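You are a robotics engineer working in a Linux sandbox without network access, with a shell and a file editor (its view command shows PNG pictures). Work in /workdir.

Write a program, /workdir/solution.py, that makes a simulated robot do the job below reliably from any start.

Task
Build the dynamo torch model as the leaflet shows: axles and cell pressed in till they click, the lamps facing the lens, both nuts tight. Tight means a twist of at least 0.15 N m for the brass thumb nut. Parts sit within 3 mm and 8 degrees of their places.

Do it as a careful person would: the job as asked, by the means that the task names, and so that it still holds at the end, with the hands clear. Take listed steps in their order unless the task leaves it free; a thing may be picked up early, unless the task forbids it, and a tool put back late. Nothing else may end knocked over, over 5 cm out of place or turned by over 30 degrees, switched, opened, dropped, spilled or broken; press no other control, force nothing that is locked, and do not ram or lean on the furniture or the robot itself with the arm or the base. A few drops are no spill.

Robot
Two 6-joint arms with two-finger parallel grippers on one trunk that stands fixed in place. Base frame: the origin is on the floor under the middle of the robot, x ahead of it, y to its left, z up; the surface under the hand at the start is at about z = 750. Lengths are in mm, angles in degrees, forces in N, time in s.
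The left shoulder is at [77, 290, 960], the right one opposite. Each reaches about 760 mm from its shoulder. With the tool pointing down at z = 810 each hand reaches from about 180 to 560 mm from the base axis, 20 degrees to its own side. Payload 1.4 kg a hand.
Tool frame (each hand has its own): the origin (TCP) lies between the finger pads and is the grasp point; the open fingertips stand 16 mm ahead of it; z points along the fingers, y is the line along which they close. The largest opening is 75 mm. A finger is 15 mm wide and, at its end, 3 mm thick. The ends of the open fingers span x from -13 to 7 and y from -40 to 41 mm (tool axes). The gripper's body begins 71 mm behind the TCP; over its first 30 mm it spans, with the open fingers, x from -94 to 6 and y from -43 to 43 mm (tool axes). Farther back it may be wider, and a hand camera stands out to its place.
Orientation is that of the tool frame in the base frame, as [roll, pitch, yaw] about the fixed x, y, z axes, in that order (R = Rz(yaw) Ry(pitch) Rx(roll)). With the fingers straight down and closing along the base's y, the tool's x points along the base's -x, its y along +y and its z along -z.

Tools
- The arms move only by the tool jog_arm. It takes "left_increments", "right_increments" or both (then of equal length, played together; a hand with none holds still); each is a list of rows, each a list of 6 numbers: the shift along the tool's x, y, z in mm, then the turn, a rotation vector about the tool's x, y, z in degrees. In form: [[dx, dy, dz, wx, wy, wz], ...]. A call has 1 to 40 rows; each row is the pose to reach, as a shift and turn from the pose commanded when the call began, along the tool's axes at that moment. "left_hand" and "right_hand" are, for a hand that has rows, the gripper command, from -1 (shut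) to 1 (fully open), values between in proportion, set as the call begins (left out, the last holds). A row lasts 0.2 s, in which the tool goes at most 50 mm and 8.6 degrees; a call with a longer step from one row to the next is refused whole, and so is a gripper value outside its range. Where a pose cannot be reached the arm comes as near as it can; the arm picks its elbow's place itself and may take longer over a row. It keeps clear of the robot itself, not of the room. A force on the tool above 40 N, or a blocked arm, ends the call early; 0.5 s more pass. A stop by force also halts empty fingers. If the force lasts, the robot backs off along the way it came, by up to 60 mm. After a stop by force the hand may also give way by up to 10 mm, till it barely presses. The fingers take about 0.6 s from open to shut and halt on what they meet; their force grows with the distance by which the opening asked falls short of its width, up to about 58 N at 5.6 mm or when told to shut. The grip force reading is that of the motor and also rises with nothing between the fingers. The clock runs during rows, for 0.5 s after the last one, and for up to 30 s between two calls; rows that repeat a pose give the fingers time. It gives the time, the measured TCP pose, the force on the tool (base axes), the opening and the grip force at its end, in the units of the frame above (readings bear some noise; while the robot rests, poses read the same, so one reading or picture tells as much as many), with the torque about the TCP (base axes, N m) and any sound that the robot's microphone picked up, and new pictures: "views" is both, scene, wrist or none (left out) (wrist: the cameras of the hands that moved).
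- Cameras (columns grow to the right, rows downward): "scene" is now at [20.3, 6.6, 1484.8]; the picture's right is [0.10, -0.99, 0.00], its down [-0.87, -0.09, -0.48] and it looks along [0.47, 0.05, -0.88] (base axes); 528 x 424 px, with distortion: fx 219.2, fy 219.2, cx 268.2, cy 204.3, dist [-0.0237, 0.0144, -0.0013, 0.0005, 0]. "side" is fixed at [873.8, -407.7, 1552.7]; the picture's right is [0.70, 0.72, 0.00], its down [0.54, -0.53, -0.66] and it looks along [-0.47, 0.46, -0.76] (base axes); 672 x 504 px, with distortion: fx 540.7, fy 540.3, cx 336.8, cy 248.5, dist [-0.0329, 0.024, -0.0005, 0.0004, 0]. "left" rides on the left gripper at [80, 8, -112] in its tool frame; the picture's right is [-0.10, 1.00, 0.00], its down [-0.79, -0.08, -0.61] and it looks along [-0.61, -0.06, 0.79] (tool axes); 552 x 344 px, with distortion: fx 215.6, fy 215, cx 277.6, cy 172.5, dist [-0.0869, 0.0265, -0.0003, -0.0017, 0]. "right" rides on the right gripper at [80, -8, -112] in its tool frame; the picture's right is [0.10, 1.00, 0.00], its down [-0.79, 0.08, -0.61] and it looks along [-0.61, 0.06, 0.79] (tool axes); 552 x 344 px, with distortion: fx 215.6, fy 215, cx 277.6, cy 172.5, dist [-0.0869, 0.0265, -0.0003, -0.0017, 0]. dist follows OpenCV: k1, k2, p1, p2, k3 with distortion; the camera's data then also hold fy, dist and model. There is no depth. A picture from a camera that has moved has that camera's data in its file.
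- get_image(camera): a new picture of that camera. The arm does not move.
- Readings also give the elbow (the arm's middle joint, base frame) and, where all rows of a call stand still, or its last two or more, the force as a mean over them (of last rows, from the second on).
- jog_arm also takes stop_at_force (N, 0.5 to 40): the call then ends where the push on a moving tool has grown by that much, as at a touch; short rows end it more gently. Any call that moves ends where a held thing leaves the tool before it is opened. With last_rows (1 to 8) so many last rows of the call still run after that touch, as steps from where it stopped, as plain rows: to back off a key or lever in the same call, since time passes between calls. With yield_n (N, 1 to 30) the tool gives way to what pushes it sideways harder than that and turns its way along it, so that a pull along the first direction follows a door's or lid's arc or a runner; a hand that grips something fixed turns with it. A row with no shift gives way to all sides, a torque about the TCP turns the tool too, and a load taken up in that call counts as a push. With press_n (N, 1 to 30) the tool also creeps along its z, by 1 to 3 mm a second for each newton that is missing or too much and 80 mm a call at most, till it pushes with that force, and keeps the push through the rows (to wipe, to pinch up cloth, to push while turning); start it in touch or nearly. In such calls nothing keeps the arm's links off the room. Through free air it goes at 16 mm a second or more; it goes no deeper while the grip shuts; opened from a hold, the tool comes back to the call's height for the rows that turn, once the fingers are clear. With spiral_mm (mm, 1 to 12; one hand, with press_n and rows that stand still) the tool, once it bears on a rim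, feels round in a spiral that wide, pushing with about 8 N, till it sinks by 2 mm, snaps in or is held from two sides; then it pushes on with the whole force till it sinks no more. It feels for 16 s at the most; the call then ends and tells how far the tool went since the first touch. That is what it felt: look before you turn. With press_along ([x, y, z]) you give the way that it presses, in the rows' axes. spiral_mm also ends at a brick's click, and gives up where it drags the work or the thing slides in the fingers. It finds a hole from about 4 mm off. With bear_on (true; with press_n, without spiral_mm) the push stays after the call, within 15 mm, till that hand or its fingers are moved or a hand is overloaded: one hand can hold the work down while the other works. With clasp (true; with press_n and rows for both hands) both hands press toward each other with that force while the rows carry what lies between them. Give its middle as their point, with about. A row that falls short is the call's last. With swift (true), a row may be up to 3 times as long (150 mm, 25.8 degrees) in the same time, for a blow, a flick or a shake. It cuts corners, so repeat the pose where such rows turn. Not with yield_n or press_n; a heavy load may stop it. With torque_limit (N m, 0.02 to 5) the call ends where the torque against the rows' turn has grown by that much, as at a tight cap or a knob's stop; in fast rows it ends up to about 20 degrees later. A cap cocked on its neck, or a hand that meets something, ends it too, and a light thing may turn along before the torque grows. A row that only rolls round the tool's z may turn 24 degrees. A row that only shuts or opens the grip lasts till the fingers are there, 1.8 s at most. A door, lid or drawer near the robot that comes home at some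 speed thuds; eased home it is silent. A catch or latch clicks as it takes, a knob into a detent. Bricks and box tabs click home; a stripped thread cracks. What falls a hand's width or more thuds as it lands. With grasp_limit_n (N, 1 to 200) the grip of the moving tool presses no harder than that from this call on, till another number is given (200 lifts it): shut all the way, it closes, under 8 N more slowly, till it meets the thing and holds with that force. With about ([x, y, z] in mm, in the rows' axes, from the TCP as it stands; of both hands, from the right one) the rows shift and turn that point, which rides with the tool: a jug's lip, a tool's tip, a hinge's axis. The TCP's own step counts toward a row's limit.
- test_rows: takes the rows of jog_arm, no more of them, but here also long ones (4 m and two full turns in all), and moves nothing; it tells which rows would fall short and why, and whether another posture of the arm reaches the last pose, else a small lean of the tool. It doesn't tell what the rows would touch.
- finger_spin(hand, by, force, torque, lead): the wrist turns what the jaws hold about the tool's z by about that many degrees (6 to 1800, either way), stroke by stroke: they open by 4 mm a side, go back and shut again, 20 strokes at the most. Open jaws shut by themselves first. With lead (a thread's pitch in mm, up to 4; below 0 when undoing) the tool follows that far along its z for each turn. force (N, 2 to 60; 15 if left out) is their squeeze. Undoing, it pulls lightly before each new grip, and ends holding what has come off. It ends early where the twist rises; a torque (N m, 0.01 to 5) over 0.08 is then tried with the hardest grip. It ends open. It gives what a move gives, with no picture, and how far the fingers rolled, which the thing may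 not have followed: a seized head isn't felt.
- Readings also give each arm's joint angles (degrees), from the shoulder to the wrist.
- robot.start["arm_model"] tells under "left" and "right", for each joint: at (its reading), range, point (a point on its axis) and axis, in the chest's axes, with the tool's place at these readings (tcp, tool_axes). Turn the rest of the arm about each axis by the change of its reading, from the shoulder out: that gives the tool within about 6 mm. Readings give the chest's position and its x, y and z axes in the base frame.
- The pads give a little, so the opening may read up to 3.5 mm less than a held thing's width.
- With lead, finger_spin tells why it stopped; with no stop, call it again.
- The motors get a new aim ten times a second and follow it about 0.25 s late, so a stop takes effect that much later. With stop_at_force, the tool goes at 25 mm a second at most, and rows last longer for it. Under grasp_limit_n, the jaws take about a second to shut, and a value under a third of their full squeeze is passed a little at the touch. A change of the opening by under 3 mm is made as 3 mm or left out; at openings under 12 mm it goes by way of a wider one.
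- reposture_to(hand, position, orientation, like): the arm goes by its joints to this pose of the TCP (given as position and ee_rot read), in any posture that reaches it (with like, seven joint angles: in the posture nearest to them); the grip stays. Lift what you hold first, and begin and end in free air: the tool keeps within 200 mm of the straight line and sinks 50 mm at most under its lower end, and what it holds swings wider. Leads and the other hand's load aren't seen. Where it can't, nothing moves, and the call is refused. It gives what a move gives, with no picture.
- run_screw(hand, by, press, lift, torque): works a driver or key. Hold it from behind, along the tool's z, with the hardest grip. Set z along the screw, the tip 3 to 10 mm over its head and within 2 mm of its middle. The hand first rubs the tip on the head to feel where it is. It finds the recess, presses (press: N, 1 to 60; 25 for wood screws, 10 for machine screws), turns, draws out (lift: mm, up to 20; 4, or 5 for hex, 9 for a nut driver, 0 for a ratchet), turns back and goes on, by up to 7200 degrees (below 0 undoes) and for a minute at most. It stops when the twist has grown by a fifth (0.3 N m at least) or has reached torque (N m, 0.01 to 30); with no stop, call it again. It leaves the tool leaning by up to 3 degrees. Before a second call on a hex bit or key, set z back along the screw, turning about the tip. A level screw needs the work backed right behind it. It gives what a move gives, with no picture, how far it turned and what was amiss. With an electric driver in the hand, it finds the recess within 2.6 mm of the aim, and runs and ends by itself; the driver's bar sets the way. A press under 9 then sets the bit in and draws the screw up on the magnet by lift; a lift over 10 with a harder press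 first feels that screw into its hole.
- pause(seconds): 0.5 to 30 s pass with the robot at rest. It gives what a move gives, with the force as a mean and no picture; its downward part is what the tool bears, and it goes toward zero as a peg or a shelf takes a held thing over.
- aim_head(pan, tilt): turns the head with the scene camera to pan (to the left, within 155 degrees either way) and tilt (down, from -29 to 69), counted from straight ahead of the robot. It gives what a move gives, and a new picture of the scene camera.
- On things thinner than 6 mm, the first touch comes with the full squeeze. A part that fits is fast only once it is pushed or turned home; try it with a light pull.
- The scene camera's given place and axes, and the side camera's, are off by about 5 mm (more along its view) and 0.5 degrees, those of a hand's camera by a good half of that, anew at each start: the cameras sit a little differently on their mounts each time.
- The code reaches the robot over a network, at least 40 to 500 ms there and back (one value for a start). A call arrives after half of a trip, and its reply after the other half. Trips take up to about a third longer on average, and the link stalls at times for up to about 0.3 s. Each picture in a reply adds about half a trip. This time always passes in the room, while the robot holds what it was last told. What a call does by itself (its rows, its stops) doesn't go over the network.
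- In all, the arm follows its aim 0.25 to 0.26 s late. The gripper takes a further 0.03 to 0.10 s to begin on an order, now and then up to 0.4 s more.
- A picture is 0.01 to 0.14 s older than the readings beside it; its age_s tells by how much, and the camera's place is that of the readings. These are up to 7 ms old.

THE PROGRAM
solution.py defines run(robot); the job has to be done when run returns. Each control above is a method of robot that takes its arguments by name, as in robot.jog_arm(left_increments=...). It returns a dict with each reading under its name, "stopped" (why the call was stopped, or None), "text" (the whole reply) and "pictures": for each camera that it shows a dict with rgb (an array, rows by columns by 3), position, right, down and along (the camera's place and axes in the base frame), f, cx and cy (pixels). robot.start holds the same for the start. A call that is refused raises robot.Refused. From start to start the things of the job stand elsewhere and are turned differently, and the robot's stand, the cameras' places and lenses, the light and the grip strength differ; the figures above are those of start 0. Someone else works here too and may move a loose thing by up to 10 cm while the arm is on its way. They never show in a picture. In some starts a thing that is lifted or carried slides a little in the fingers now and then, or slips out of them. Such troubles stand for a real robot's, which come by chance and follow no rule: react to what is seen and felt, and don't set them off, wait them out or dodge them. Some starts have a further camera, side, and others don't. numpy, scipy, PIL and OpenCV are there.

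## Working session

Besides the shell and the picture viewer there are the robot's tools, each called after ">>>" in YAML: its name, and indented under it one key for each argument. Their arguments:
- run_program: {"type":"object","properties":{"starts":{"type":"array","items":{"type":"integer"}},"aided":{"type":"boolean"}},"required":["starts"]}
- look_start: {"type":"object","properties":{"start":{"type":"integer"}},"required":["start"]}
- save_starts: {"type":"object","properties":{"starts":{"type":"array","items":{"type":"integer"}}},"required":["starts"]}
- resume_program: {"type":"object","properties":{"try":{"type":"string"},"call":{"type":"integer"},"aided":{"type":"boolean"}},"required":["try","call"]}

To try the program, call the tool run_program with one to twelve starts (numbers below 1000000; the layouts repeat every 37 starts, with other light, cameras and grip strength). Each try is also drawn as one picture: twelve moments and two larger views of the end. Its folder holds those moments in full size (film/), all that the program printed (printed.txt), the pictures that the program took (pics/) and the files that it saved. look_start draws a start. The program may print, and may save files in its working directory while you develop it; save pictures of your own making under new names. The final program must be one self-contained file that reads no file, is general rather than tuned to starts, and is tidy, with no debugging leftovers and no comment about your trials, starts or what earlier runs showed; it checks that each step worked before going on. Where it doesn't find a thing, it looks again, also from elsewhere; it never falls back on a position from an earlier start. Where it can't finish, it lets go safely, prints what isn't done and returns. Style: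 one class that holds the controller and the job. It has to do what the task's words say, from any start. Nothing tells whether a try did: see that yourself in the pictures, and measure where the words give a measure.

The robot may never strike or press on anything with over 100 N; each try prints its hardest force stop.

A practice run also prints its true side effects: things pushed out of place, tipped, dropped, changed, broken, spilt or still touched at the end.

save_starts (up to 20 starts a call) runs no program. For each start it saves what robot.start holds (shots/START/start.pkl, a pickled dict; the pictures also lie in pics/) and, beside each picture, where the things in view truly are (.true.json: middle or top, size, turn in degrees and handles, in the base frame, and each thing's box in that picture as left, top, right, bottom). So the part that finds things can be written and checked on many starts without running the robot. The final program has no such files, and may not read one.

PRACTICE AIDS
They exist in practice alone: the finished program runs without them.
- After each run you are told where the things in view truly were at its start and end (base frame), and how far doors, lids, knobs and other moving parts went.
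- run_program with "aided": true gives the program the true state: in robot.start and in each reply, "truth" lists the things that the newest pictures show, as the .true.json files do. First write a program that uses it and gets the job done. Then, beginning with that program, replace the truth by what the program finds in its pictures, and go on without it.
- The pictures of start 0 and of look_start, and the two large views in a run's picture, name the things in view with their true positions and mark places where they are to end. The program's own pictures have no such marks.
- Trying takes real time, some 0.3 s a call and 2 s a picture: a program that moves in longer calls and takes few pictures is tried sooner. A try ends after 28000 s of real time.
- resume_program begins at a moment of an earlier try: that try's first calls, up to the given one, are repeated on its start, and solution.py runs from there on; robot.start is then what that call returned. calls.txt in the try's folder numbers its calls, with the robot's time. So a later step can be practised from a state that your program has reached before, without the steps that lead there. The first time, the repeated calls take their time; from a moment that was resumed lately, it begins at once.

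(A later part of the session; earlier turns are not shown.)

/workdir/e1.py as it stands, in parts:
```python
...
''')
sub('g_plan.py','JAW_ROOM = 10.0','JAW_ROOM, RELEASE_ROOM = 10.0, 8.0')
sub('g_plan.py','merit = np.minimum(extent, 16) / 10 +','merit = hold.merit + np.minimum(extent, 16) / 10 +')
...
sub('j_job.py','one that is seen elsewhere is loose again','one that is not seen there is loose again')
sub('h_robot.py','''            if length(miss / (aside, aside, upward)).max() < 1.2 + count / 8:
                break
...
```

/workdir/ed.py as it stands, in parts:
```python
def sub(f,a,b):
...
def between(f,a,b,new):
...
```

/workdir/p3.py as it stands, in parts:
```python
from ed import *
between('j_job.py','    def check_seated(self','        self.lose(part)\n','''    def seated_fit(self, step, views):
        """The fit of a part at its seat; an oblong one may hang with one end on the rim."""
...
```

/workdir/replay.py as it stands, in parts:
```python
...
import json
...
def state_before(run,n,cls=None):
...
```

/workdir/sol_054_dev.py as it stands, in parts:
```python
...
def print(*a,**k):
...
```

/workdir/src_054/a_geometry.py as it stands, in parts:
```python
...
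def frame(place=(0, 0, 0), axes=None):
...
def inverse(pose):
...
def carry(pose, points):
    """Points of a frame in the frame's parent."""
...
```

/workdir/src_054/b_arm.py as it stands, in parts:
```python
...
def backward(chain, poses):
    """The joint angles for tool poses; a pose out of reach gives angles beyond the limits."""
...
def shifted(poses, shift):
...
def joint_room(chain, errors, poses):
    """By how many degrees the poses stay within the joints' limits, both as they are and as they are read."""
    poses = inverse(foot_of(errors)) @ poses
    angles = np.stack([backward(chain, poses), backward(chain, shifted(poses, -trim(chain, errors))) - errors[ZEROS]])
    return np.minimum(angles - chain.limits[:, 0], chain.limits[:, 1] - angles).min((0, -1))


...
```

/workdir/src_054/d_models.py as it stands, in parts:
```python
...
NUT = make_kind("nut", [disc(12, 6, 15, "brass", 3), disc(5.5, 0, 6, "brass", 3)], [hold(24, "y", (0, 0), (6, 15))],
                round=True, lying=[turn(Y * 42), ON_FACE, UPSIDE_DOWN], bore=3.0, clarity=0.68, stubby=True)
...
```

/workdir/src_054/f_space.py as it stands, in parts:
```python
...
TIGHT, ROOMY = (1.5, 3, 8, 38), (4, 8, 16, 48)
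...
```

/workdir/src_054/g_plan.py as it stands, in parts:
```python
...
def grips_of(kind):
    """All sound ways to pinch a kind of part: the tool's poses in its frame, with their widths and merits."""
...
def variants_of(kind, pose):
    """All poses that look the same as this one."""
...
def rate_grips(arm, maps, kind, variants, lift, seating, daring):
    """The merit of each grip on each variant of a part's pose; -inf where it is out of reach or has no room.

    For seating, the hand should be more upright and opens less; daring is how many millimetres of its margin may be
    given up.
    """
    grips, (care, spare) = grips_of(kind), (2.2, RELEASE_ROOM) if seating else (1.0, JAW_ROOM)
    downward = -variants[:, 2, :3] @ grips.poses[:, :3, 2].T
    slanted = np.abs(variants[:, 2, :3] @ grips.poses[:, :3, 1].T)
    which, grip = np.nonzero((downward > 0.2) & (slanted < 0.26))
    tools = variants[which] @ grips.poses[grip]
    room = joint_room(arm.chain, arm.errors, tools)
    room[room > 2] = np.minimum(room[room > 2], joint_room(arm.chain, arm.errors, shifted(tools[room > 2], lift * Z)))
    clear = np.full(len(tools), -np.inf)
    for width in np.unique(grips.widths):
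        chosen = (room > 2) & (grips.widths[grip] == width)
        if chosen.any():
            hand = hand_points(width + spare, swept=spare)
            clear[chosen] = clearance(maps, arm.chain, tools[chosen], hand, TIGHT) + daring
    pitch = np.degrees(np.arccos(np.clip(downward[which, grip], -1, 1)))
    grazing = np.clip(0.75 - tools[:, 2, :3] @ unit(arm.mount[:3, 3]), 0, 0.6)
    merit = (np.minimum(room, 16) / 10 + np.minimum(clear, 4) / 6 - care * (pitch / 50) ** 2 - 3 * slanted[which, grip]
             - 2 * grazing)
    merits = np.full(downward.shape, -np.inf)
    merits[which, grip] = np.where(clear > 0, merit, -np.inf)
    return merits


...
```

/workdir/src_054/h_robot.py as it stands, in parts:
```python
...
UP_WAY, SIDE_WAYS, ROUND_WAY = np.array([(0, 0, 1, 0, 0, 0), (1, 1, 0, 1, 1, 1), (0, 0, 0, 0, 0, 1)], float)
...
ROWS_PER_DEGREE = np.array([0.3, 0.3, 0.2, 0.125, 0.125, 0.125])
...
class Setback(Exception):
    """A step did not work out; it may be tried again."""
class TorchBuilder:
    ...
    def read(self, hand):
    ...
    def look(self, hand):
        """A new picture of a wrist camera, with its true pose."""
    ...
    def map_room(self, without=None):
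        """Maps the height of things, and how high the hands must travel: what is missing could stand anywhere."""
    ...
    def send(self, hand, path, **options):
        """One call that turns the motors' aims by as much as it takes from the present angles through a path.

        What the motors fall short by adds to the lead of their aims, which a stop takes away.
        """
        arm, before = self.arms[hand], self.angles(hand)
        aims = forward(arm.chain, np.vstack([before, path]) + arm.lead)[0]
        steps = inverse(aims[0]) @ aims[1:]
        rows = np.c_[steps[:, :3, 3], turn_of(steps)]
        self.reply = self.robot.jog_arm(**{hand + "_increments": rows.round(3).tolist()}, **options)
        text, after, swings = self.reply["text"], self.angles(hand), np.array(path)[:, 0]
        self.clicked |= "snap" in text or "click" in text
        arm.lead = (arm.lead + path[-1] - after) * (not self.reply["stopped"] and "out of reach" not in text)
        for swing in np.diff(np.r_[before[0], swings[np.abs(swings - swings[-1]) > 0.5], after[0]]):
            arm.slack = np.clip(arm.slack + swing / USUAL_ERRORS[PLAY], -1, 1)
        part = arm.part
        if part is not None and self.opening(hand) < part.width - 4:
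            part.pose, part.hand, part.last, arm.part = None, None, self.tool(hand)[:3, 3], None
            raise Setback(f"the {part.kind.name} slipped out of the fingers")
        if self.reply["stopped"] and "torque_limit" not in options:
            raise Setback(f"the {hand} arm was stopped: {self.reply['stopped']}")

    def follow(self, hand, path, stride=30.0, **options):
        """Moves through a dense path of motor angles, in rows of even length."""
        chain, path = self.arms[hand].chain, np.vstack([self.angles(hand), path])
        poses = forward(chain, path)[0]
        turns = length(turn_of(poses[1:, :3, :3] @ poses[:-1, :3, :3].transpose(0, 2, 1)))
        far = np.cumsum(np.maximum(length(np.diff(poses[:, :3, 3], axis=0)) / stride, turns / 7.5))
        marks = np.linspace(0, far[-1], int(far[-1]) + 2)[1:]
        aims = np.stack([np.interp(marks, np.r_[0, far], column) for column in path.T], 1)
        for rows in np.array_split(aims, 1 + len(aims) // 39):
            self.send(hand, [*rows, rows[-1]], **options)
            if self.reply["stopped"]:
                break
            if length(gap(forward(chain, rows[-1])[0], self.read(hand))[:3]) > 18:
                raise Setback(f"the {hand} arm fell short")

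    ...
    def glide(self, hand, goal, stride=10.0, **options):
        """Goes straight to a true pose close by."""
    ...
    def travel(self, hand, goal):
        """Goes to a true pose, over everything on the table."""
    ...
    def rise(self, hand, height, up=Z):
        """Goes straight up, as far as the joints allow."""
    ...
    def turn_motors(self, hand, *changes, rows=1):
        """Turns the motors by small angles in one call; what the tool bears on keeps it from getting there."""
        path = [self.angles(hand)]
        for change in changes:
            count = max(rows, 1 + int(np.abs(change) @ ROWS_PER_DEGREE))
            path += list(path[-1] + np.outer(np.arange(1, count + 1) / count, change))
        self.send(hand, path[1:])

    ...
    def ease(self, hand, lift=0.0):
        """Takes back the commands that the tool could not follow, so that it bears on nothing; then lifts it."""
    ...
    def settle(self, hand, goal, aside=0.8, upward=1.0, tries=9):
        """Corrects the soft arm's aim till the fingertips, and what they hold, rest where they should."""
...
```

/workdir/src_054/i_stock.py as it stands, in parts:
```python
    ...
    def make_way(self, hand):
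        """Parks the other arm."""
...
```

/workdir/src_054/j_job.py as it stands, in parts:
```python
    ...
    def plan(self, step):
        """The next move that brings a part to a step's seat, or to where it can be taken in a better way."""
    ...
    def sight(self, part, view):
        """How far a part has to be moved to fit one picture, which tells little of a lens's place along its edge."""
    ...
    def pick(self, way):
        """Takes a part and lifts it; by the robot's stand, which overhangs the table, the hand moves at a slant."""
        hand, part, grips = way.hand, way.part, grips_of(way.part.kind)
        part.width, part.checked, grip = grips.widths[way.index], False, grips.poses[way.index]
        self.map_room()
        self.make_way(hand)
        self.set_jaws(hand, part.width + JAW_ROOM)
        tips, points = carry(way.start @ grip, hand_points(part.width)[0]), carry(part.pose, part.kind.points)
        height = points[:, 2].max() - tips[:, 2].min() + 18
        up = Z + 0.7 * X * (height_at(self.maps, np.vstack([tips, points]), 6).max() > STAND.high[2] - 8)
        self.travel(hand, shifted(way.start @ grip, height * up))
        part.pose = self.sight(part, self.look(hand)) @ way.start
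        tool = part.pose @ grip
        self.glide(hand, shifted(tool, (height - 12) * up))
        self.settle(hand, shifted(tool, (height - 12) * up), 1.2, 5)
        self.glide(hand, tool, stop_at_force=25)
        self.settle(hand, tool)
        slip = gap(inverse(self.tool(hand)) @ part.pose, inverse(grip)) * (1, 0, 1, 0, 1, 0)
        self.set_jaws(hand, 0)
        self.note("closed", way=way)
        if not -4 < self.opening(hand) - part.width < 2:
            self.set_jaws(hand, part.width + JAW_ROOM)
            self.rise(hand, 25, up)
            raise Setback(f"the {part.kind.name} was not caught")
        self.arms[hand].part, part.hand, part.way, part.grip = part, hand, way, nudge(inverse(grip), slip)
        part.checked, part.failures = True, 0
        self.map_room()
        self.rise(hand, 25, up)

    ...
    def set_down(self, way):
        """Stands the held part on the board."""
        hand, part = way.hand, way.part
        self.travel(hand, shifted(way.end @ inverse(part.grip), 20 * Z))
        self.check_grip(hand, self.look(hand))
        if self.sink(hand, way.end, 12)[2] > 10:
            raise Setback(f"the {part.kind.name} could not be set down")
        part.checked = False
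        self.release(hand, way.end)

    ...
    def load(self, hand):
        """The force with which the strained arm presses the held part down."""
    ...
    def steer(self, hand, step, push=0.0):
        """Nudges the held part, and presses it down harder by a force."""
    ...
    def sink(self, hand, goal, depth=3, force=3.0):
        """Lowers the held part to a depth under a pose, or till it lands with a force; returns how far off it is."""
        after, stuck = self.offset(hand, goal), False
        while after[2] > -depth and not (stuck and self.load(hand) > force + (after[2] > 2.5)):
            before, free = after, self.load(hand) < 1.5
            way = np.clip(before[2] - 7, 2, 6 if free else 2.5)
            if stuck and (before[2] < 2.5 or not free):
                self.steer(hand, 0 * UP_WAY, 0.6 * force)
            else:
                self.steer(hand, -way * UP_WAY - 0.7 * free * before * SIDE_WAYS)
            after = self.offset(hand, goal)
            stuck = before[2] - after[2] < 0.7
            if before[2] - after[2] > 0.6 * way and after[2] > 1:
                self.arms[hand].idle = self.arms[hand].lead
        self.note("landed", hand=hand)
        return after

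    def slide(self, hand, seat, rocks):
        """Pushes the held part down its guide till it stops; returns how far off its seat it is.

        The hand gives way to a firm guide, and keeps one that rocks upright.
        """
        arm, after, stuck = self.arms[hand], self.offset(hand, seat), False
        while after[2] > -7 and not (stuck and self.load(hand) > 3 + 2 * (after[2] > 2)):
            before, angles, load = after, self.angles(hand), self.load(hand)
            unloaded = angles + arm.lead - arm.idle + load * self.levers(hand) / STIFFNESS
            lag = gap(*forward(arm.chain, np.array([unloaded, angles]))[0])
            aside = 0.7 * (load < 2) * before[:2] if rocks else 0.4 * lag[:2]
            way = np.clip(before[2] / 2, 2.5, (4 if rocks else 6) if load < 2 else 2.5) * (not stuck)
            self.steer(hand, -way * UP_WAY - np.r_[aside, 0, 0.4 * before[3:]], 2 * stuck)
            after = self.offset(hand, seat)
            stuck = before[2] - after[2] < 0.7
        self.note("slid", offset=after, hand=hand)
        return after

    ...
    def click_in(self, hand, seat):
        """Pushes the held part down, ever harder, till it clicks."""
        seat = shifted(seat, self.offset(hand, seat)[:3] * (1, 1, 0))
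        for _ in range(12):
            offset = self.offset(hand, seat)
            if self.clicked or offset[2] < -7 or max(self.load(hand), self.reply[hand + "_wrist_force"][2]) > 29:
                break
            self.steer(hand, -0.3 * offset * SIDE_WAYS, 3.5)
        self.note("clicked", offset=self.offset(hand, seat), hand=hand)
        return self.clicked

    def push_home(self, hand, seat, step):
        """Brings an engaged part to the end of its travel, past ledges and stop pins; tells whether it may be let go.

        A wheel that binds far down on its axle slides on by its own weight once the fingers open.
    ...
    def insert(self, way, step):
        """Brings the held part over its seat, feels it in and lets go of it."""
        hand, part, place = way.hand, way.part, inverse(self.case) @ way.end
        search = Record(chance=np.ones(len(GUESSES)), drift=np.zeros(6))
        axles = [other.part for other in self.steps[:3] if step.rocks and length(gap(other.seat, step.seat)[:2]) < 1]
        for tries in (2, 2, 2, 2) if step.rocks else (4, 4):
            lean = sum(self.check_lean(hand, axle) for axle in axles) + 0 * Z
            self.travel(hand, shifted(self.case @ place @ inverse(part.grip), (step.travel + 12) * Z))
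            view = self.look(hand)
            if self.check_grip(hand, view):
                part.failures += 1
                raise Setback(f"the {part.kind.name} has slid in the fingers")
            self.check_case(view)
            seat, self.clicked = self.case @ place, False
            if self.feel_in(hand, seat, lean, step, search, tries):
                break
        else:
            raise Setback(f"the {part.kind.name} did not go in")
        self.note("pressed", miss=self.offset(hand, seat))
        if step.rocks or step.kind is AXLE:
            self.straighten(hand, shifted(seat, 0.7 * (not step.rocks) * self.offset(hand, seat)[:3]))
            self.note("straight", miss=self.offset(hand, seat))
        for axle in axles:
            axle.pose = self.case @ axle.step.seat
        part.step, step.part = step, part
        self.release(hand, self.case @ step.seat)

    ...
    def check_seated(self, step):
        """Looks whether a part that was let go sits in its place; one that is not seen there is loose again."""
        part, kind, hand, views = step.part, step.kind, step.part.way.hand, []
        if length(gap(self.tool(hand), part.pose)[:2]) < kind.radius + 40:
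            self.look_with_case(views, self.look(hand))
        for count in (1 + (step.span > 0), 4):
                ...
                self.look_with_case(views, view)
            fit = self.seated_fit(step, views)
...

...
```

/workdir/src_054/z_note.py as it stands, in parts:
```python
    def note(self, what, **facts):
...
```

```bash
cd /workdir && cat runs/04[467]_start*/log.txt runs/05[04]_start*/log.txt | grep -o "heard: [a-z, ]*" | sort | uniq -c; grep -H "heard: \(pop\|crack\|thud\|clack\)" runs/04[467]_start*/log.txt runs/05[04]_start*/log.txt | cut -c1-140; cat runs/04[7]_start*/log.txt runs/05[04]_start*/log.txt | grep SETBACK | sed 's/.*SETBACK //; s/left\|right/X/' | cut -c1-50 | sort | uniq -c | sort -rn | head -50
```

```text
      1 heard: pop
    194 heard: snap
     10 heard: snap 
      1 heard: thud 
runs/047_start43/log.txt:   #747 jog_arm t1125 {} | heard: thud / stopped in row 15 (left hand): the held thing left the tool; the commanded
runs/054_start128/log.txt:   #258 jog_arm t510 {} | heard: pop
     34 the X arm fell short
     24 the rows must be a list of 1 to 40 entries
     20 the nut is no longer where it was
     11 the lens is no longer where it was
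     11 no way to move the lever
     10 the axle is no longer where it was
     10 no way to move the reflector
      9 no way to move the nut
      8 no free way for the X arm
      7 the nut was not found
      6 the cover is no longer where it was
      6 the coil is no longer where it was
      6 the axle could not be set down
      5 the cover did not go in
      4 the white pinion is no longer where it was
      4 the nut was not caught
      4 the nut slipped out of the fingers
      4 the lever slipped out of the fingers
      4 the lens did not go in
      4 the case is no longer where it was
      3 the yellow gear is no longer where it was
      3 the reflector slipped out of the fingers
      3 the nut did not go in
      3 the cover slipped out of the fingers
      3 the cell slipped out of the fingers
      2 the yellow gear slipped out of the fingers
      2 the white pinion was not found
      2 the switch is no longer where it was
      2 the nut has X its seat
      2 the lever was not caught
      2 the cell is no longer where it was
      2 the black pinion is no longer where it was
      2 the axle did not go in
      2 the X hand has landed on something
      2 no way to move the white pinion
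      1 the white pinion slipped out of the fingers
      1 the white pinion has X its seat
      1 the switch did not get to its seat
      1 the reflector is no longer where it was
      1 the nut did not get to its seat
      1 the lever is no longer where it was
      1 the lever did not go in
      1 the lens has X its seat
      1 the lamp board is no longer where it was
      1 the flywheel slipped out of the fingers
      1 the coil slipped out of the fingers
      1 the cell was not caught
      1 the cell has slid in the fingers
      1 the cell did not go in
      1 the black pinion slipped out of the fingers
```

```bash
cd /workdir && cat > e5.py <<'E'
from ed import *
H,J,G,B_='h_robot.py','j_job.py','g_plan.py','b_arm.py'
sub(H,'''        arm.lead = (arm.lead + path[-1] - after) * (not self.reply["stopped"] and "out of reach" not in text)
''','''        arm.lead = (backward(arm.chain, aims[-1]) - after) * (not self.reply["stopped"] and "out of reach" not in text)
''')
sub(H,'self.read(hand))[:3]) > 18:','self.read(hand))[:3]) > 25:')
sub(H,'count = max(rows, 1 + int(np.abs(change) @ ROWS_PER_DEGREE))','count = int(np.clip(1 + np.abs(change) @ ROWS_PER_DEGREE, rows, 20))')
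sub(B_,'''    """By how many degrees the poses stay within the joints' limits, both as they are and as they are read."""''',
'''    """By how many degrees the poses stay within the joints' limits, both as they are and as they are read.

    The degrees of a stretched elbow count half, as they give little reach.
    """''')
sub(B_,'np.minimum(angles - chain.limits[:, 0], chain','np.minimum((angles - chain.limits[:, 0]) * (1, 1, 0.5, 1, 1, 1), chain')
sub(G,'(slanted < 0.26))','(slanted < 0.26 + 0.25 * daring * (not seating)))')
sub(G,'''daring is how many millimetres of its margin may be
    given up.''','''daring is how many millimetres of its margin may be
    given up, and lets it roll farther to the side.''')
sub(J,'''        hand, part = way.hand, way.part
        self.travel(hand, shifted(way.end @ inverse(part.grip), 20 * Z))
''','''        hand, part = way.hand, way.part
        self.make_way(hand)
        self.travel(hand, shifted(way.end @ inverse(part.grip), 20 * Z))
''')
sub(J,'way.end, 12)[2] > 10:','way.end, 12)[2] > 10 + 5 * part.failures:')
sub(J,'''        while after[2] > -depth and not (stuck and self.load(hand) > force + (after[2] > 2.5)):
            before, free''','''        for _ in range(40):
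            if after[2] <= -depth or stuck and self.load(hand) > force + (after[2] > 2.5):
                self.note("landed", hand=hand)
                return after
            before, free''')
sub(J,'''        self.note("landed", hand=hand)
        return after

    def slide''','''        raise Setback(f"the {hand} arm cannot reach far enough down")

    def slide''')
sub(J,'''        while after[2] > -7 and not (stuck and self.load(hand) > 3 + 2 * (after[2] > 2)):
''','''        for _ in range(40):
            if after[2] <= -7 or stuck and self.load(hand) > 3 + 2 * (after[2] > 2):
                break
''')
sub(J,'''        for _ in range(12):
            offset = self.offset(hand, seat)
            if self.clicked or offset[2] < -7 or max(self.load(hand), self.reply[hand + "_wrist_force"][2]) > 29:
                break
            self.steer(hand, -0.3 * offset * SIDE_WAYS, 3.5)
        self.note("clicked", offset=self.offset(hand, seat), hand=hand)
        return self.clicked
''','''        for _ in range(12):
            offset = self.offset(hand, seat)
            if self.clicked or offset[2] < -7 or max(self.load(hand), self.reply[hand + "_wrist_force"][2]) > 29:
                break
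            self.steer(hand, -0.3 * offset * SIDE_WAYS, 3.5)
        self.note("clicked", offset=self.offset(hand, seat), hand=hand)
        if not self.clicked:
            self.turn_motors(hand, np.zeros(6), rows=3)
            self.ease(hand)
        return self.clicked
''')
sub(J,'''        for tries in (2, 2, 2, 2) if step.rocks else (4, 4):
''','''        self.make_way(hand)
        for tries in (2, 2, 2, 2) if step.rocks else (4, 4):
''')
sub(J,'''            seat, self.clicked = self.case @ place, False
''','''            seat, self.clicked = self.case @ place, False
            if joint_room(self.arms[hand].chain, self.arms[hand].errors, seat @ inverse(part.grip)) < 0.5:
                raise Setback(f"the seat is out of reach as the {part.kind.name} is held")
''')
sub(J,'''step.part.way.hand, []
''','''step.part.way.hand, []
        self.make_way(hand)
''')
E
python e5.py && grep -n "LEAFLET" -B2 -A28 src/d_models.py src/e_find.py src/g_parts.py src/c_fit.py | grep -v "^--" | cut -d- -f3- | head -70; grep -n "make_step" -A14 src/g_parts.py | head -40
```

```text
AXLE_TOP, STUD_TOP, COVER_TOP, THREAD = FLOOR + 46, FLOOR + 64.5, FLOOR + 53, 5.0

           *((kind, hole, z, AXLE_TOP - z) for kind, hole, z in (
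               (COIL, HOLE_B, FLOOR), (BLACK_PINION, HOLE_A, FLOOR), (LEVER, HOLE_LEVER, FLOOR),
               (FLYWHEEL, HOLE_B, FLOOR + 11), (GEAR, HOLE_A, FLOOR + 24), (WHITE_PINION, HOLE_B, FLOOR + 23))),
           (SWITCH, (58.35, -24.1), FLOOR, 8.1), (CELL, CELL_RING, FLOOR, 7.7, True),
           *((kind, (x, 12.35), FLOOR, 10.9) for kind, x in ((LAMP_BOARD, 85.5), (REFLECTOR, 112.55), (LENS, 134.15))),
           *((SLEEVE, stud, FLOOR, STUD_TOP - FLOOR) for stud in STUDS),
           (COVER, np.mean(STUDS, 0), FLOOR + 48, STUD_TOP - FLOOR - 48),
           *((NUT, stud, COVER_TOP + THREAD, STUD_TOP - COVER_TOP - THREAD) for stud in STUDS)]

# The holders on the board, and the order in which loose parts are looked for: the most distinct ones first.
HOLDERS = [*((AXLE, flat(*cup, 0)) for cup in CUPS), (LENS, flat(-18, -340, 0, -90)), (COVER, flat(137, 0, 14, -90))]
SEARCH_ORDER = [COVER, LEVER, GEAR, COIL, SWITCH, CELL, LAMP_BOARD, NUT, LENS, BLACK_PINION, SLEEVE, WHITE_PINION,
                FLYWHEEL, REFLECTOR, AXLE]
```

```bash
cd /workdir && cat > t125.py <<'E'
exec(open('/workdir/rerun.py').read())
for run,n,k in (('054_start140',571,5),('054_start134',1328,18),('054_start147',1084,18)):
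    b=state_before(run,n,Q)
    for b.setbacks in range(1,5):
        try: w=b.plan(b.steps[k]); G=grips_of(w.part.kind).poses[w.index]; print('   roll %.0f'%np.degrees(np.arcsin(abs((w.start@G)[2,1]))))
        except Setback as e: print(e)
E
python t125.py 2>&1 | cut -c1-200; A=""; B=""; i=0; for d in runs/054_start* runs/047_start* runs/050_start*; do f=$(ls $d/st/s*.pkl 2>/dev/null | head -1); [ -n "$f" ] && { if [ $((i%2)) = 0 ]; then A="$A $f"; else B="$B $f"; fi; i=$((i+1)); }; done; cp o1.txt o1_old.txt; cp o2.txt o2_old.txt; (python t62.py $A > o1.txt 2>&1 &) ; (python t62.py $B > o2.txt 2>&1 &)
```

```text
#571 PLAN lever left SEAT merit -inf w14 pitch 142 -> 180 tcp [-18.  -6. -14.] from [307. 176. 785.] to [331. 133. 786.] cpu 0.2
no way to move the lever
#571 PLAN lever left SEAT merit -inf w14 pitch 142 -> 180 tcp [-18.  -6. -14.] from [307. 176. 785.] to [331. 133. 786.] cpu 0.1
no way to move the lever
#571 PLAN lever left RELAY1 (direct -0.9) merit 4.3 w14 pitch 40 -> 15 tcp [-27. -10.  21.] from [307. 176. 785.] to [238. 320. 760.] cpu 0.4
   roll 38
#571 PLAN lever left RELAY1 (direct 1.0) merit 3.7 w14 pitch 38 -> 0 tcp [-18.  -6.  24.] from [307. 176. 785.] to [320. 465. 760.] cpu 0.5
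   roll 38
#1328 PLAN nut left SEAT merit -inf w24 pitch 138 -> 180 tcp [-0.  0. -4.] from [517.  32. 790.] to [471.  92. 844.] cpu 0.1
no way to move the nut
#1328 PLAN nut left SEAT merit -inf w24 pitch 180 -> 180 tcp [-0.  0. -4.] from [515.  28. 788.] to [471.  92. 844.] cpu 0.1
no way to move the nut
#1328 PLAN nut left SEAT merit -inf w24 pitch 180 -> 180 tcp [-0.  0. -4.] from [515.  28. 788.] to [471.  92. 844.] cpu 0.1
no way to move the nut
#1328 PLAN nut left SEAT merit -inf w24 pitch 180 -> 180 tcp [-0.  0. -4.] from [515.  28. 788.] to [471.  92. 844.] cpu 0.1
no way to move the nut
#1084 PLAN nut left SEAT merit -inf w24 pitch 0 -> 180 tcp [-0.  0. -4.] from [ 213. -130.  765.] to [377.  70. 845.] cpu 9.0
no way to move the nut
#1084 PLAN nut right RELAY3 (direct -inf) merit 5.4 w24 pitch 7 -> 8 tcp [-2.  0. -4.] from [ 213. -130.  765.] to [ 295. -173.  775.] cpu 6.7
   roll 0
#1084 PLAN nut left RELAY3 (direct -inf) merit 6.6 w24 pitch 7 -> 8 tcp [-2.  0. -5.] from [ 213. -130.  765.] to [344. 498. 775.] cpu 4.4
   roll 0
#1084 PLAN nut left RELAY3 (direct -inf) merit 6.5 w24 pitch 15 -> 15 tcp [-3.  0. -4.] from [ 213. -130.  765.] to [474. 488. 775.] cpu 3.4
   roll 0
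```

```bash
cd /workdir && cat src/g_parts.py | sed -n 1,215p
```

```text
# ---------------------------------------------------------------- finding parts

LEVELS = (5, 11, 19, 33)
GROUNDS = (TABLE, BOARD[0], CASE[0], CASE[1])


def tint(colours):
    """A colour's hue and saturation, whatever its brightness."""
    logs = np.log(np.asarray(colours, np.float32) + 15)
    return logs[..., ::2] - logs[..., 1:2]


def board_gain(views, board, case):
    """The gains that make a camera show the board in its standard colour."""
    grid = carry(board, make_grid((0, 0), (150, 360), 8))
    bare = (np.abs(carry(inverse(case), grid)[..., :2]) > (170, 95)).any(-1)
    seen = []
    for view in views:
        pixels = project(view, grid)
        shown = in_sight(view, pixels) & bare
        if shown.sum() > 50:
            seen.append(np.percentile(sample(view, pixels)[shown] / view.gain, 75, axis=0))
    return (COLOURS["board"] / np.median(seen, axis=0)).astype(np.float32)


def strangeness(view, solids, by_hue):
    """At every other pixel: how unlike the bare ground it is (0 to 1), or NaN where a known thing covers it.

    By hue alone, the known things count as ground too.
    """
    rows, columns = view.rgb.shape[:2]
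    pixels = np.stack(np.meshgrid(np.arange(0.5, columns, 2), np.arange(0.5, rows, 2)), -1)
    _, which, normal = cast(solids, view.pose[:3, 3], rays_of(view, pixels.reshape(-1, 2)))
    ground = np.nan_to_num(np.array([COLOURS[solid.colour] for solid, _ in solids], np.float32), nan=170)[which]
    bare = (normal[:, 2] > 0.9) & np.array([any(solid is g for g in GROUNDS) for solid, _ in solids])[which]
    ground, bare = ground.reshape(pixels.shape[:2] + (3,)), bare.reshape(pixels.shape[:2])
    colours, brush = sample(view, pixels), np.ones((3, 3), np.uint8)
    hue = (length(tint(colours) - tint(ground)) - np.maximum(0.08, 0.4 * length(tint(ground)))) / 0.12
    if by_hue:
        return np.where(in_sight(view, pixels, 0), cv2.erode(np.clip(hue / 2, 0, 1), brush), np.nan).astype(np.float32)
    light = np.log((colours.sum(-1) + 30) / (ground.sum(-1) + 30))
    grain = cv2.morphologyEx(light, cv2.MORPH_GRADIENT, brush)
    strange = np.maximum.reduce([hue, (-light - 0.6) / 0.5, np.minimum((grain - 0.08) / 0.2, 0.8)])
    bare = cv2.erode((bare & in_sight(view, pixels, 0)).astype(np.uint8), brush) > 0
    return np.where(bare, np.clip(strange, 0, 1), np.nan).astype(np.float32)


def evidence(views, solids, grid, by_hue):
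    """For points at several levels over a grid: how much all pictures agree on a thing there, and its colour."""
    points = np.concatenate([grid + Z * level for level in LEVELS])
    total, seen, colour = 0, 0.3, 0
    for view in views:
        pixels = project(view, points)
        strange = cv2.remap(strangeness(view, solids, by_hue), (pixels / 2 - 0.25).astype(np.float32), None,
                            cv2.INTER_NEAREST, borderValue=np.nan)
        weight = np.isfinite(strange) * np.minimum(280 / length(points - view.pose[:3, 3]), 1) ** 3
        strange = weight * np.nan_to_num(strange)
        total, seen, colour = total + strange, seen + weight, colour + strange[..., None] * sample(view, pixels)
    shape = (len(LEVELS),) + grid.shape[:2]
    return (total / seen).reshape(shape), (colour / (total[..., None] + 1e-6)).reshape(shape + (3,))


def likeness(colours, name):
    """How much colours are like a named one (0 to 1)."""
    wanted = np.array(COLOURS["silver" if name == "steel" else name], np.float32)
    vivid = length(tint(wanted))
    hue = length(tint(colours) - tint(wanted)) / (0.15 + 0.35 * vivid + 0.1 * (name == "black"))
    light = np.log((colours.sum(-1) + 60) / (wanted.sum() + 60)) / (0.4 if name == "black" else 0.8)
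    return np.exp(-(hue ** 2 + (np.maximum(light, 0) if name == "black" else light) ** 2) / 2)


def likely_places(kind, strange, colour, grid, count):
    """The places on a grid that look most like a kind of part; long streaks are edges and shadows."""
    cell = length(grid[1, 0, :2] - grid[0, 0, :2])
    merit = (strange ** 2 * likeness(colour, kind.colour)).max(0).astype(np.float32)
    streak, smooth = int((2 * kind.radius + 25) / cell), cv2.GaussianBlur(merit, None, 0.8)
    merit = smooth - np.maximum(*(cv2.morphologyEx(smooth, cv2.MORPH_OPEN, np.ones(size, np.uint8))
                                  for size in ((1, streak), (streak, 1))))
    merit = cv2.GaussianBlur(merit, None, min(0.4 * kind.radius, 0.5 * kind.radius ** 0.8 + 2) / cell)
    places = []
    for _ in range(count):
        best = np.unravel_index(merit.argmax(), merit.shape)
        if merit[best] > 0.004:
            places.append(grid[best])
        merit[length(grid[..., :2] - grid[best][:2]) < 0.7 * kind.radius + 10] = 0
    return places


def settled(kind, axes, middles, ground):
    """The poses in which a part with these axes touches the ground, with its middle over each place."""
    offsets = (kind.points - kind.middle) @ axes.T
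    points = middles[:, None] * (1, 1, 0) + offsets
    lift = (height_at(ground, points) - points[..., 2]).max(1)
    return frames(middles * (1, 1, 0) + lift[:, None] * Z - axes @ kind.middle, axes)


def attitudes(kind, place, ground):
    """The ways in which a part could rest at a place: flat, or leaning from the edge of what it lies on."""
    ring = np.c_[arc(0.8 * kind.radius, 0, 345, 24), np.zeros(24)]
    slope = height_at(ground, place + ring) @ ring / length(ring).sum()
    leans = [np.eye(3)]
    if 0.6 < length(slope) < 6 and kind.radius < 50:
        leans += [turn(np.cross(unit(slope), Z) * angle) for angle in (18, 34)]
    for axes in kind.attitudes:
        period = 180 if len(kind.twins + kind.lookalikes) > 2 else 360
        for yaw in [0] if kind.round and abs(axes[2, 2]) > 0.9 else np.arange(0, period, 15 if kind.radius < 50 else 7.5):
            for lean in leans[:3 if kind.round and abs(axes[2, 2]) > 0.9 else 2]:
                yield lean @ turn(Z * yaw) @ axes


def colour_match(views, kind, pose, around):
    """How much the pictures show a part's own colours where it should be (0 to 1)."""
    own, match, count = placed(kind.shape, pose), 0.0, 1e-6
    points = carry(pose, kind.middle + (kind.points - kind.middle) * 0.85)[::1 + len(kind.points) // 80]
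    for view in views:
        eye, pixels = view.pose[:3, 3], project(view, points)
        which = cast(own + list(around) + view.solids, eye, unit(points - eye))[1]
        colours = sample(view, pixels[None])[0]
        for number, (solid, _) in enumerate(own):
            shown = (which == number) & in_sight(view, pixels)
            match += 0.7 * shown.sum() if solid.colour == "steel" else likeness(colours[shown], solid.colour).sum()
            count += shown.sum()
    return match / count


def tooth_match(views, kind, pose):
    """How clearly the pictures show a pinion's smooth face and the teeth along its axis (-1 to 1)."""
    ring, radius = np.c_[arc(1, 0, 355, 72), np.zeros(72)], kind.holds[0].width / 2
    rings = np.array([r * ring + share * kind.height * Z for r, share in ((7, 0), (7, 1), (radius, 0.3), (radius, 0.7))])
    rough, smooth = 0.3, 0.3
    for view in views:
        pixels, eye = project(view, carry(pose, rings)), unit(carry(inverse(pose), view.pose[:3, 3]) - kind.middle)
        light = np.log(sample(view, pixels).sum(-1) + 45)
        round_about, side = np.abs(light - np.roll(light, 2, 1)), (ring @ eye > 0.3) & in_sight(view, pixels[2:]).all(0)
        rough += round_about[2:, side].sum() / 2
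        smooth += np.abs(light[2] - light[3])[side].sum()
        if abs(eye[2]) > 0.4 and in_sight(view, pixels[:2]).all():
            face = round_about[int(eye[2] > 0)]
            rough, smooth = rough + 0.04 * len(face) * abs(eye[2]), smooth + face.sum() * abs(eye[2])
    return (rough - smooth) / (rough + smooth)


def patch_match(views, kind, pose, around):
    """How well a part's silhouette covers the patch of its colour in the pictures, and no more (0 to 1)."""
    def vividness(colours):
        wanted, board = tint(COLOURS[kind.colour]), tint(COLOURS["board"])
        return np.clip(np.nan_to_num(tint(colours) - board) @ (wanted - board) / length(wanted - board) ** 2 * 2.5 - 0.6, 0, 1)

    own, both, either = placed(kind.shape, pose), 0.0, 1e-6
    patch = kind.radius * make_grid((0, 0), (1.4, 1.4), 0.11).reshape(-1, 3)
    for view in views:
        solids = own + list(around) + view.solids
        eye, points = view.pose[:3, 3], carry(pose, kind.middle) + patch @ view.pose[:3, :3].T
        pixels, (reach, which, _) = project(view, points), cast(solids, eye, unit(points - eye))
        plain = vividness([COLOURS[solid.colour] for solid, _ in solids] + [COLOURS["table"]])[which] < 0.1
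        inside, coloured = (which >= 0) & (which < len(own)), vividness(sample(view, pixels[None])[0])
        shown = in_sight(view, pixels) & (inside | plain & (reach > length(points - eye) - kind.radius))
        both, either = both + coloured[shown & inside].sum(), either + np.maximum(coloured, inside)[shown].sum()
    return both / either


def nearest_views(views, point, count):
    """The closest pictures of a point, from directions that differ."""
    around = point + 18 * np.array([X, -X, Y, -Y])
    left = [view for view in views if in_sight(view, project(view, around)).sum() >= 3
            and angle_between(point - view.pose[:3, 3], view.pose[:3, 2]) < 48
            and not blocked(STAND, np.eye(4), view.pose[None, :3, 3], point[None], 3).any()]
    chosen = []
    while left and len(chosen) < count:
        def merit(view):
            sight = view.pose[:3, 3] - point
            return 3 * min([angle_between(sight, v.pose[:3, 3] - point) for v in chosen] + [30]) - length(sight)
        chosen.append(left.pop(int(np.argmax([merit(view) for view in left]))))
    return chosen


def near(solids, point, reach):
    """The solids that come within reach of a point."""
    def distance(solid, pose):
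        local = carry(inverse(pose), point)
        return length(local - np.clip(local, solid.low, solid.high))

    return [item for item in solids if distance(*item) < reach]


def mark_evidence(views, kind, pose, around):
    """How surely the pictures show a part's marks where they should be (above 0), or their absence (below 0)."""
    total = 0.0
    for view in views:
        eye = view.pose[:3, 3]
        for mark in kind.marks:
            points = carry(pose, mark.points)
            sight, pixels = points - eye, project(view, points)
            facing = -unit(sight.mean(0)) @ pose[:3, :3] @ mark.normal
            if facing < 0.25 or not in_sight(view, pixels).all():
                continue
            if (cast(around, eye, unit(sight))[0] < length(sight) - 1).mean() < 0.1:
                contrast = np.sqrt((np.abs(mark.weights @ np.log(sample(view, pixels[None])[0] + 15)) ** 2).mean())
                weight = min(1, 2.5 * (facing - 0.2)) * min(1, 240 / length(sight[0])) ** 3
                total += weight * np.clip(1.5 * (contrast / mark.contrast - 1), -1, 1)
    return total


def refine(views, kind, pose, around, spread=(4, 4, 2, 8, 8, 10), spans=(4, 3, 2, 2)):
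    """Fits a part to the pictures and rates the fit; good pictures of the right part give a merit of about 1."""
    middle = frame(kind.middle)
    fit = fit_shape(views, rebased(kind.shape, inverse(middle)), pose @ middle, spread, around, spans)
    if kind.round:
        fit.pose = fit.pose @ flat(0, 0, 0, turn_of(inverse(fit.pose) @ pose)[2])
    fit.pose = fit.pose @ inverse(middle)
    match = colour_match(views, kind, fit.pose, around)
    fit.merit = (fit.share + 2 * fit.weakest) / 2.8 / kind.clarity * min(1, match / 0.55)
    fit.merit *= min(1, fit.count / (10 + 10 * min(len(views), 3)))
```

```bash
cd /workdir && cat > e6.py <<'E'
from ed import *
H,J,G,B_='h_robot.py','j_job.py','g_plan.py','b_arm.py'
between(J,'''        self.travel(hand, shifted(way.start @ grip, height * up))''','''        self.glide(hand, tool, stop_at_force=25)''','''        across = (way.start @ grip)[:3, 1]
        back = (up - up @ across * across) / (1 - across[2] ** 2)
        self.travel(hand, shifted(way.start @ grip, height * back))
        part.pose = self.sight(part, self.look(hand)) @ way.start
        tool = part.pose @ grip
        self.glide(hand, shifted(tool, (height - 12) * back))
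        self.settle(hand, shifted(tool, (height - 12) * back), 1.2, 5)
''')
E
cat ed.py; sed -n '/def pick/,/def check_grip/p' src/j_job.py
```

```text
def sub(f,a,b):
    f='/workdir/src/'+f; s=open(f).read(); assert s.count(a)==1,(f,a,s.count(a)); open(f,'w').write(s.replace(a,b))
def between(f,a,b,new):
    f='/workdir/src/'+f; s=open(f).read(); i=s.index(a); j=s.index(b,i) if b else len(s); open(f,'w').write(s[:i]+new+s[j:])
    def pick(self, way):
        """Takes a part and lifts it; by the robot's stand, which overhangs the table, the hand moves at a slant."""
        hand, part, grips = way.hand, way.part, grips_of(way.part.kind)
        part.width, part.checked, grip = grips.widths[way.index], False, grips.poses[way.index]
        self.map_room()
        self.make_way(hand)
        self.set_jaws(hand, part.width + JAW_ROOM)
        tips, points = carry(way.start @ grip, hand_points(part.width)[0]), carry(part.pose, part.kind.points)
        height = points[:, 2].max() - tips[:, 2].min() + 18
        up = Z + 0.7 * X * (height_at(self.maps, np.vstack([tips, points]), 6).max() > STAND.high[2] - 8)
        self.travel(hand, shifted(way.start @ grip, height * up))
        part.pose = self.sight(part, self.look(hand)) @ way.start
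        tool = part.pose @ grip
        self.glide(hand, shifted(tool, (height - 12) * up))
        self.settle(hand, shifted(tool, (height - 12) * up), 1.2, 5)
        self.glide(hand, tool, stop_at_force=25)
        self.settle(hand, tool)
        slip = gap(inverse(self.tool(hand)) @ part.pose, inverse(grip)) * (1, 0, 1, 0, 1, 0)
        self.set_jaws(hand, 0)
        self.note("closed", way=way)
        if not -4 < self.opening(hand) - part.width < 2:
            self.set_jaws(hand, part.width + JAW_ROOM)
            self.rise(hand, 25, up)
            raise Setback(f"the {part.kind.name} was not caught")
        self.arms[hand].part, part.hand, part.way, part.grip = part, hand, way, nudge(inverse(grip), slip)
        part.checked, part.failures = True, 0
        self.map_room()
        self.rise(hand, 25, up)

    def check_grip(self, hand, view):
```

```bash
cd /workdir && cat >> e6.py <<'E'
sub(J,'''            self.rise(hand, 25, up)
            raise Setback(f"the {part.kind.name} was not caught")''','''            self.rise(hand, 25, back)
            raise Setback(f"the {part.kind.name} was not caught")''')
sub(J,'''        variants, daring = variants_of(kind, pose), min(self.setbacks, 4)
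        merits = np.array([rate_grips(arm, self.maps, kind, variants, lift, seating, 0.6 * daring)
                           for arm in self.arms.values()])
''','''        variants, daring = variants_of(kind, pose), 0.6 * min(self.setbacks, 4 if seating else 8)
        merits = np.array([rate_grips(arm, self.maps, kind, variants, lift, seating, daring) for arm in self.arms.values()])
''')
sub(J,'normal(size=size) * daring / 8','normal(size=size) * min(self.setbacks, 4) / 8')
sub(G,'(slanted < 0.26 + 0.25 * daring * (not seating)))','(slanted < (0.26 if seating else min(0.26 + 0.25 * daring, 0.75))))')
sub(G,'hand, TIGHT) + daring\n','hand, TIGHT)\n')
sub(G,'''    merit = (np.minimum(room, 16) / 10 + np.minimum(clear, 4) / 6 - care * (pitch / 50) ** 2 - 3 * slanted[which, grip]
             - 2 * grazing)''','''    merit = (np.minimum(room, 16) / 10 + np.minimum(clear, 4) / 6 + np.minimum(clear, 0) / 4 - care * (pitch / 50) ** 2
             - 3 * slanted[which, grip] - 2 * grazing)''')
sub(G,'np.where(clear > 0, merit','np.where(clear > -daring, merit')
E
sleep 240; python e6.py; cat o1.txt o2.txt | wc -l; grep -h " X\|Error" o1.txt o2.txt | cut -c1-300; sed -i 's/range(1,5)/(1,3,4,6,8)/' t125.py; python t125.py 2>&1 | cut -c1-170
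```

```text
21
047_start38 missing []:  | black pinion l5.4(0>0) l2.9(38>52) l6.5(0>0) | cell r5.2(0>0) l5.2(7>8) l2.8(38>52) l5.8(0>0) | reflector r5.1(7>8) l3.0(45>45) l6.4(0>0) | nut l5.4(8>8) l5.7(0>0) | nut X X r6.4(15>15) r6.7(0>0) 37s
054_start147 missing []:  | switch l5.8(3>30) l5.8(0>0) | cell l2.0(45>45) l5.8(0>0) | nut r5.5(10>8) l4.2(23>22) | nut X X r5.4(7>7) r6.2(0>0) r1.0(38>52) r4.7(21>15) r3.1(52>38) r5.9(15>15) 53s
#571 PLAN lever left SEAT merit -inf w14 pitch 142 -> 180 tcp [-18.  -6. -14.] from [307. 176. 785.] to [331. 133. 786.] cpu 0.2
no way to move the lever
#571 PLAN lever left RELAY1 (direct -0.6) merit 3.0 w14 pitch 38 -> 0 tcp [-18.  -6.  24.] from [307. 176. 785.] to [327. 481. 760.] cpu 0.5
   roll 38
#571 PLAN lever left RELAY1 (direct -0.6) merit 3.4 w14 pitch 40 -> 15 tcp [-27. -10.  23.] from [307. 176. 785.] to [312. 453. 760.] cpu 0.5
   roll 38
#571 PLAN lever left RELAY1 (direct -1.6) merit 3.7 w14 pitch 38 -> 0 tcp [-18.  -6.  24.] from [307. 176. 785.] to [367. 505. 760.] cpu 0.5
   roll 38
#571 PLAN lever left RELAY1 (direct 1.4) merit 5.2 w14 pitch 38 -> 0 tcp [-18.  -6.  24.] from [307. 176. 785.] to [243. 288. 760.] cpu 0.5
   roll 38
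#1328 PLAN nut left SEAT merit -inf w24 pitch 138 -> 180 tcp [-0.  0. -4.] from [517.  32. 790.] to [471.  92. 844.] cpu 0.1
no way to move the nut
#1328 PLAN nut left SEAT merit -inf w24 pitch 180 -> 180 tcp [-0.  0. -4.] from [515.  28. 788.] to [471.  92. 844.] cpu 0.1
no way to move the nut
#1328 PLAN nut left SEAT merit -inf w24 pitch 180 -> 180 tcp [-0.  0. -4.] from [515.  28. 788.] to [471.  92. 844.] cpu 0.1
no way to move the nut
#1328 PLAN nut left SEAT merit -inf w24 pitch 180 -> 180 tcp [-0.  0. -4.] from [515.  28. 788.] to [471.  92. 844.] cpu 0.1
no way to move the nut
#1328 PLAN nut left RELAY1 (direct -9.8) merit 3.5 w24 pitch 23 -> 23 tcp [-4.  0. 22.] from [515.  28. 788.] to [ 327. -148.  760.] cpu 1.0
   roll 0
#1084 PLAN nut left SEAT merit -inf w24 pitch 0 -> 180 tcp [-0.  0. -4.] from [ 213. -130.  765.] to [377.  70. 845.] cpu 10.0
no way to move the nut
#1084 PLAN nut left RELAY3 (direct -inf) merit 5.3 w24 pitch 7 -> 7 tcp [-2.  0. -4.] from [ 213. -130.  765.] to [434. 488. 775.] cpu 6.1
   roll 0
#1084 PLAN nut left RELAY3 (direct -inf) merit 6.2 w24 pitch 8 -> 7 tcp [-2.  0. -4.] from [ 213. -130.  765.] to [274. 447. 775.] cpu 4.4
   roll 0
#1084 PLAN nut left RELAY2 (direct -inf) merit 5.6 w24 pitch 8 -> 8 tcp [-2.  0. -5.] from [ 213. -130.  765.] to [264. 497. 775.] cpu 3.6
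   roll 0
#1084 PLAN nut right RELAY3 (direct -inf) merit 5.7 w24 pitch 15 -> 15 tcp [-4.  0. -4.] from [ 213. -130.  765.] to [ 275. -163.  775.] cpu 4.5
   roll 0
```

```bash
cd /workdir && python mont.py runs/054_start134/dbg/1334_insp*_nut.jpg runs/054_start134/dbg/1404_sight_nut.jpg -c 4 -s 1.2; cat > t126.py <<'E'
exec(open('/workdir/rerun.py').read())
b=state_before('054_start134',1337,Q); p=[p for p in b.parts if p.kind is NUT and p.step is None][0]; b.map_room(p)
print('nut in case',carry(inverse(b.case),carry(p.pose,NUT.middle)), (inverse(b.case)@p.pose)[:3,2])
for dar in (0,2.4,4.8,9):
  for name,pose in (('as is',p.pose),('level',frame(carry(p.pose,NUT.middle)-NUT.middle))):
    print(dar,name,[np.isfinite(rate_grips(a,b.maps,NUT,variants_of(NUT,pose),50,False,dar)).sum() for a in b.arms.values()])
E
python t126.py; grep -n "^NUT\|^CASE" -A6 src/d_models.py | cut -c1-170
```

```text
nut in case [127.76  56.11  35.76] [ 0.39 -0.55  0.74]
0 as is [np.int64(0), np.int64(0)]
0 level [np.int64(0), np.int64(0)]
2.4 as is [np.int64(0), np.int64(0)]
2.4 level [np.int64(1), np.int64(1)]
4.8 as is [np.int64(0), np.int64(0)]
4.8 level [np.int64(2), np.int64(2)]
9 as is [np.int64(0), np.int64(5)]
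9 level [np.int64(10), np.int64(10)]
43:CASE = case_shape()
44-
45-# The board's frame lies on its top, with the axes of the robot's base when it stands square.
46-CUPS = ((132, -215), (132, -270), (132, -325))
47-BOARD = [block(-163, 177, -378, 378, -10, 0, "board", spacing=6),
48-         *(disc(8.6, 0, 16, "board", 5.6, at) for at in CUPS),
49-         *(disc(2.5, 0, 10, "board", at=(67, y)) for y in (-215, -270)),
--
184:NUT = make_kind("nut", [disc(12, 6, 15, "brass", 3), disc(5.5, 0, 6, "brass", 3)], [hold(24, "y", (0, 0), (6, 15))],
185-                round=True, lying=[turn(Y * 42), ON_FACE, UPSIDE_DOWN], bore=3.0, clarity=0.68, stubby=True)
186-
187-
188-def make_step(kind, place, z, travel, click=False):
189-    """One part's place in the case's frame; it is guided over the last millimetres of its travel down to it."""
190-    span = 0 if kind.round or kind is LEVER else np.abs(kind.points[:, :2]).max()
```

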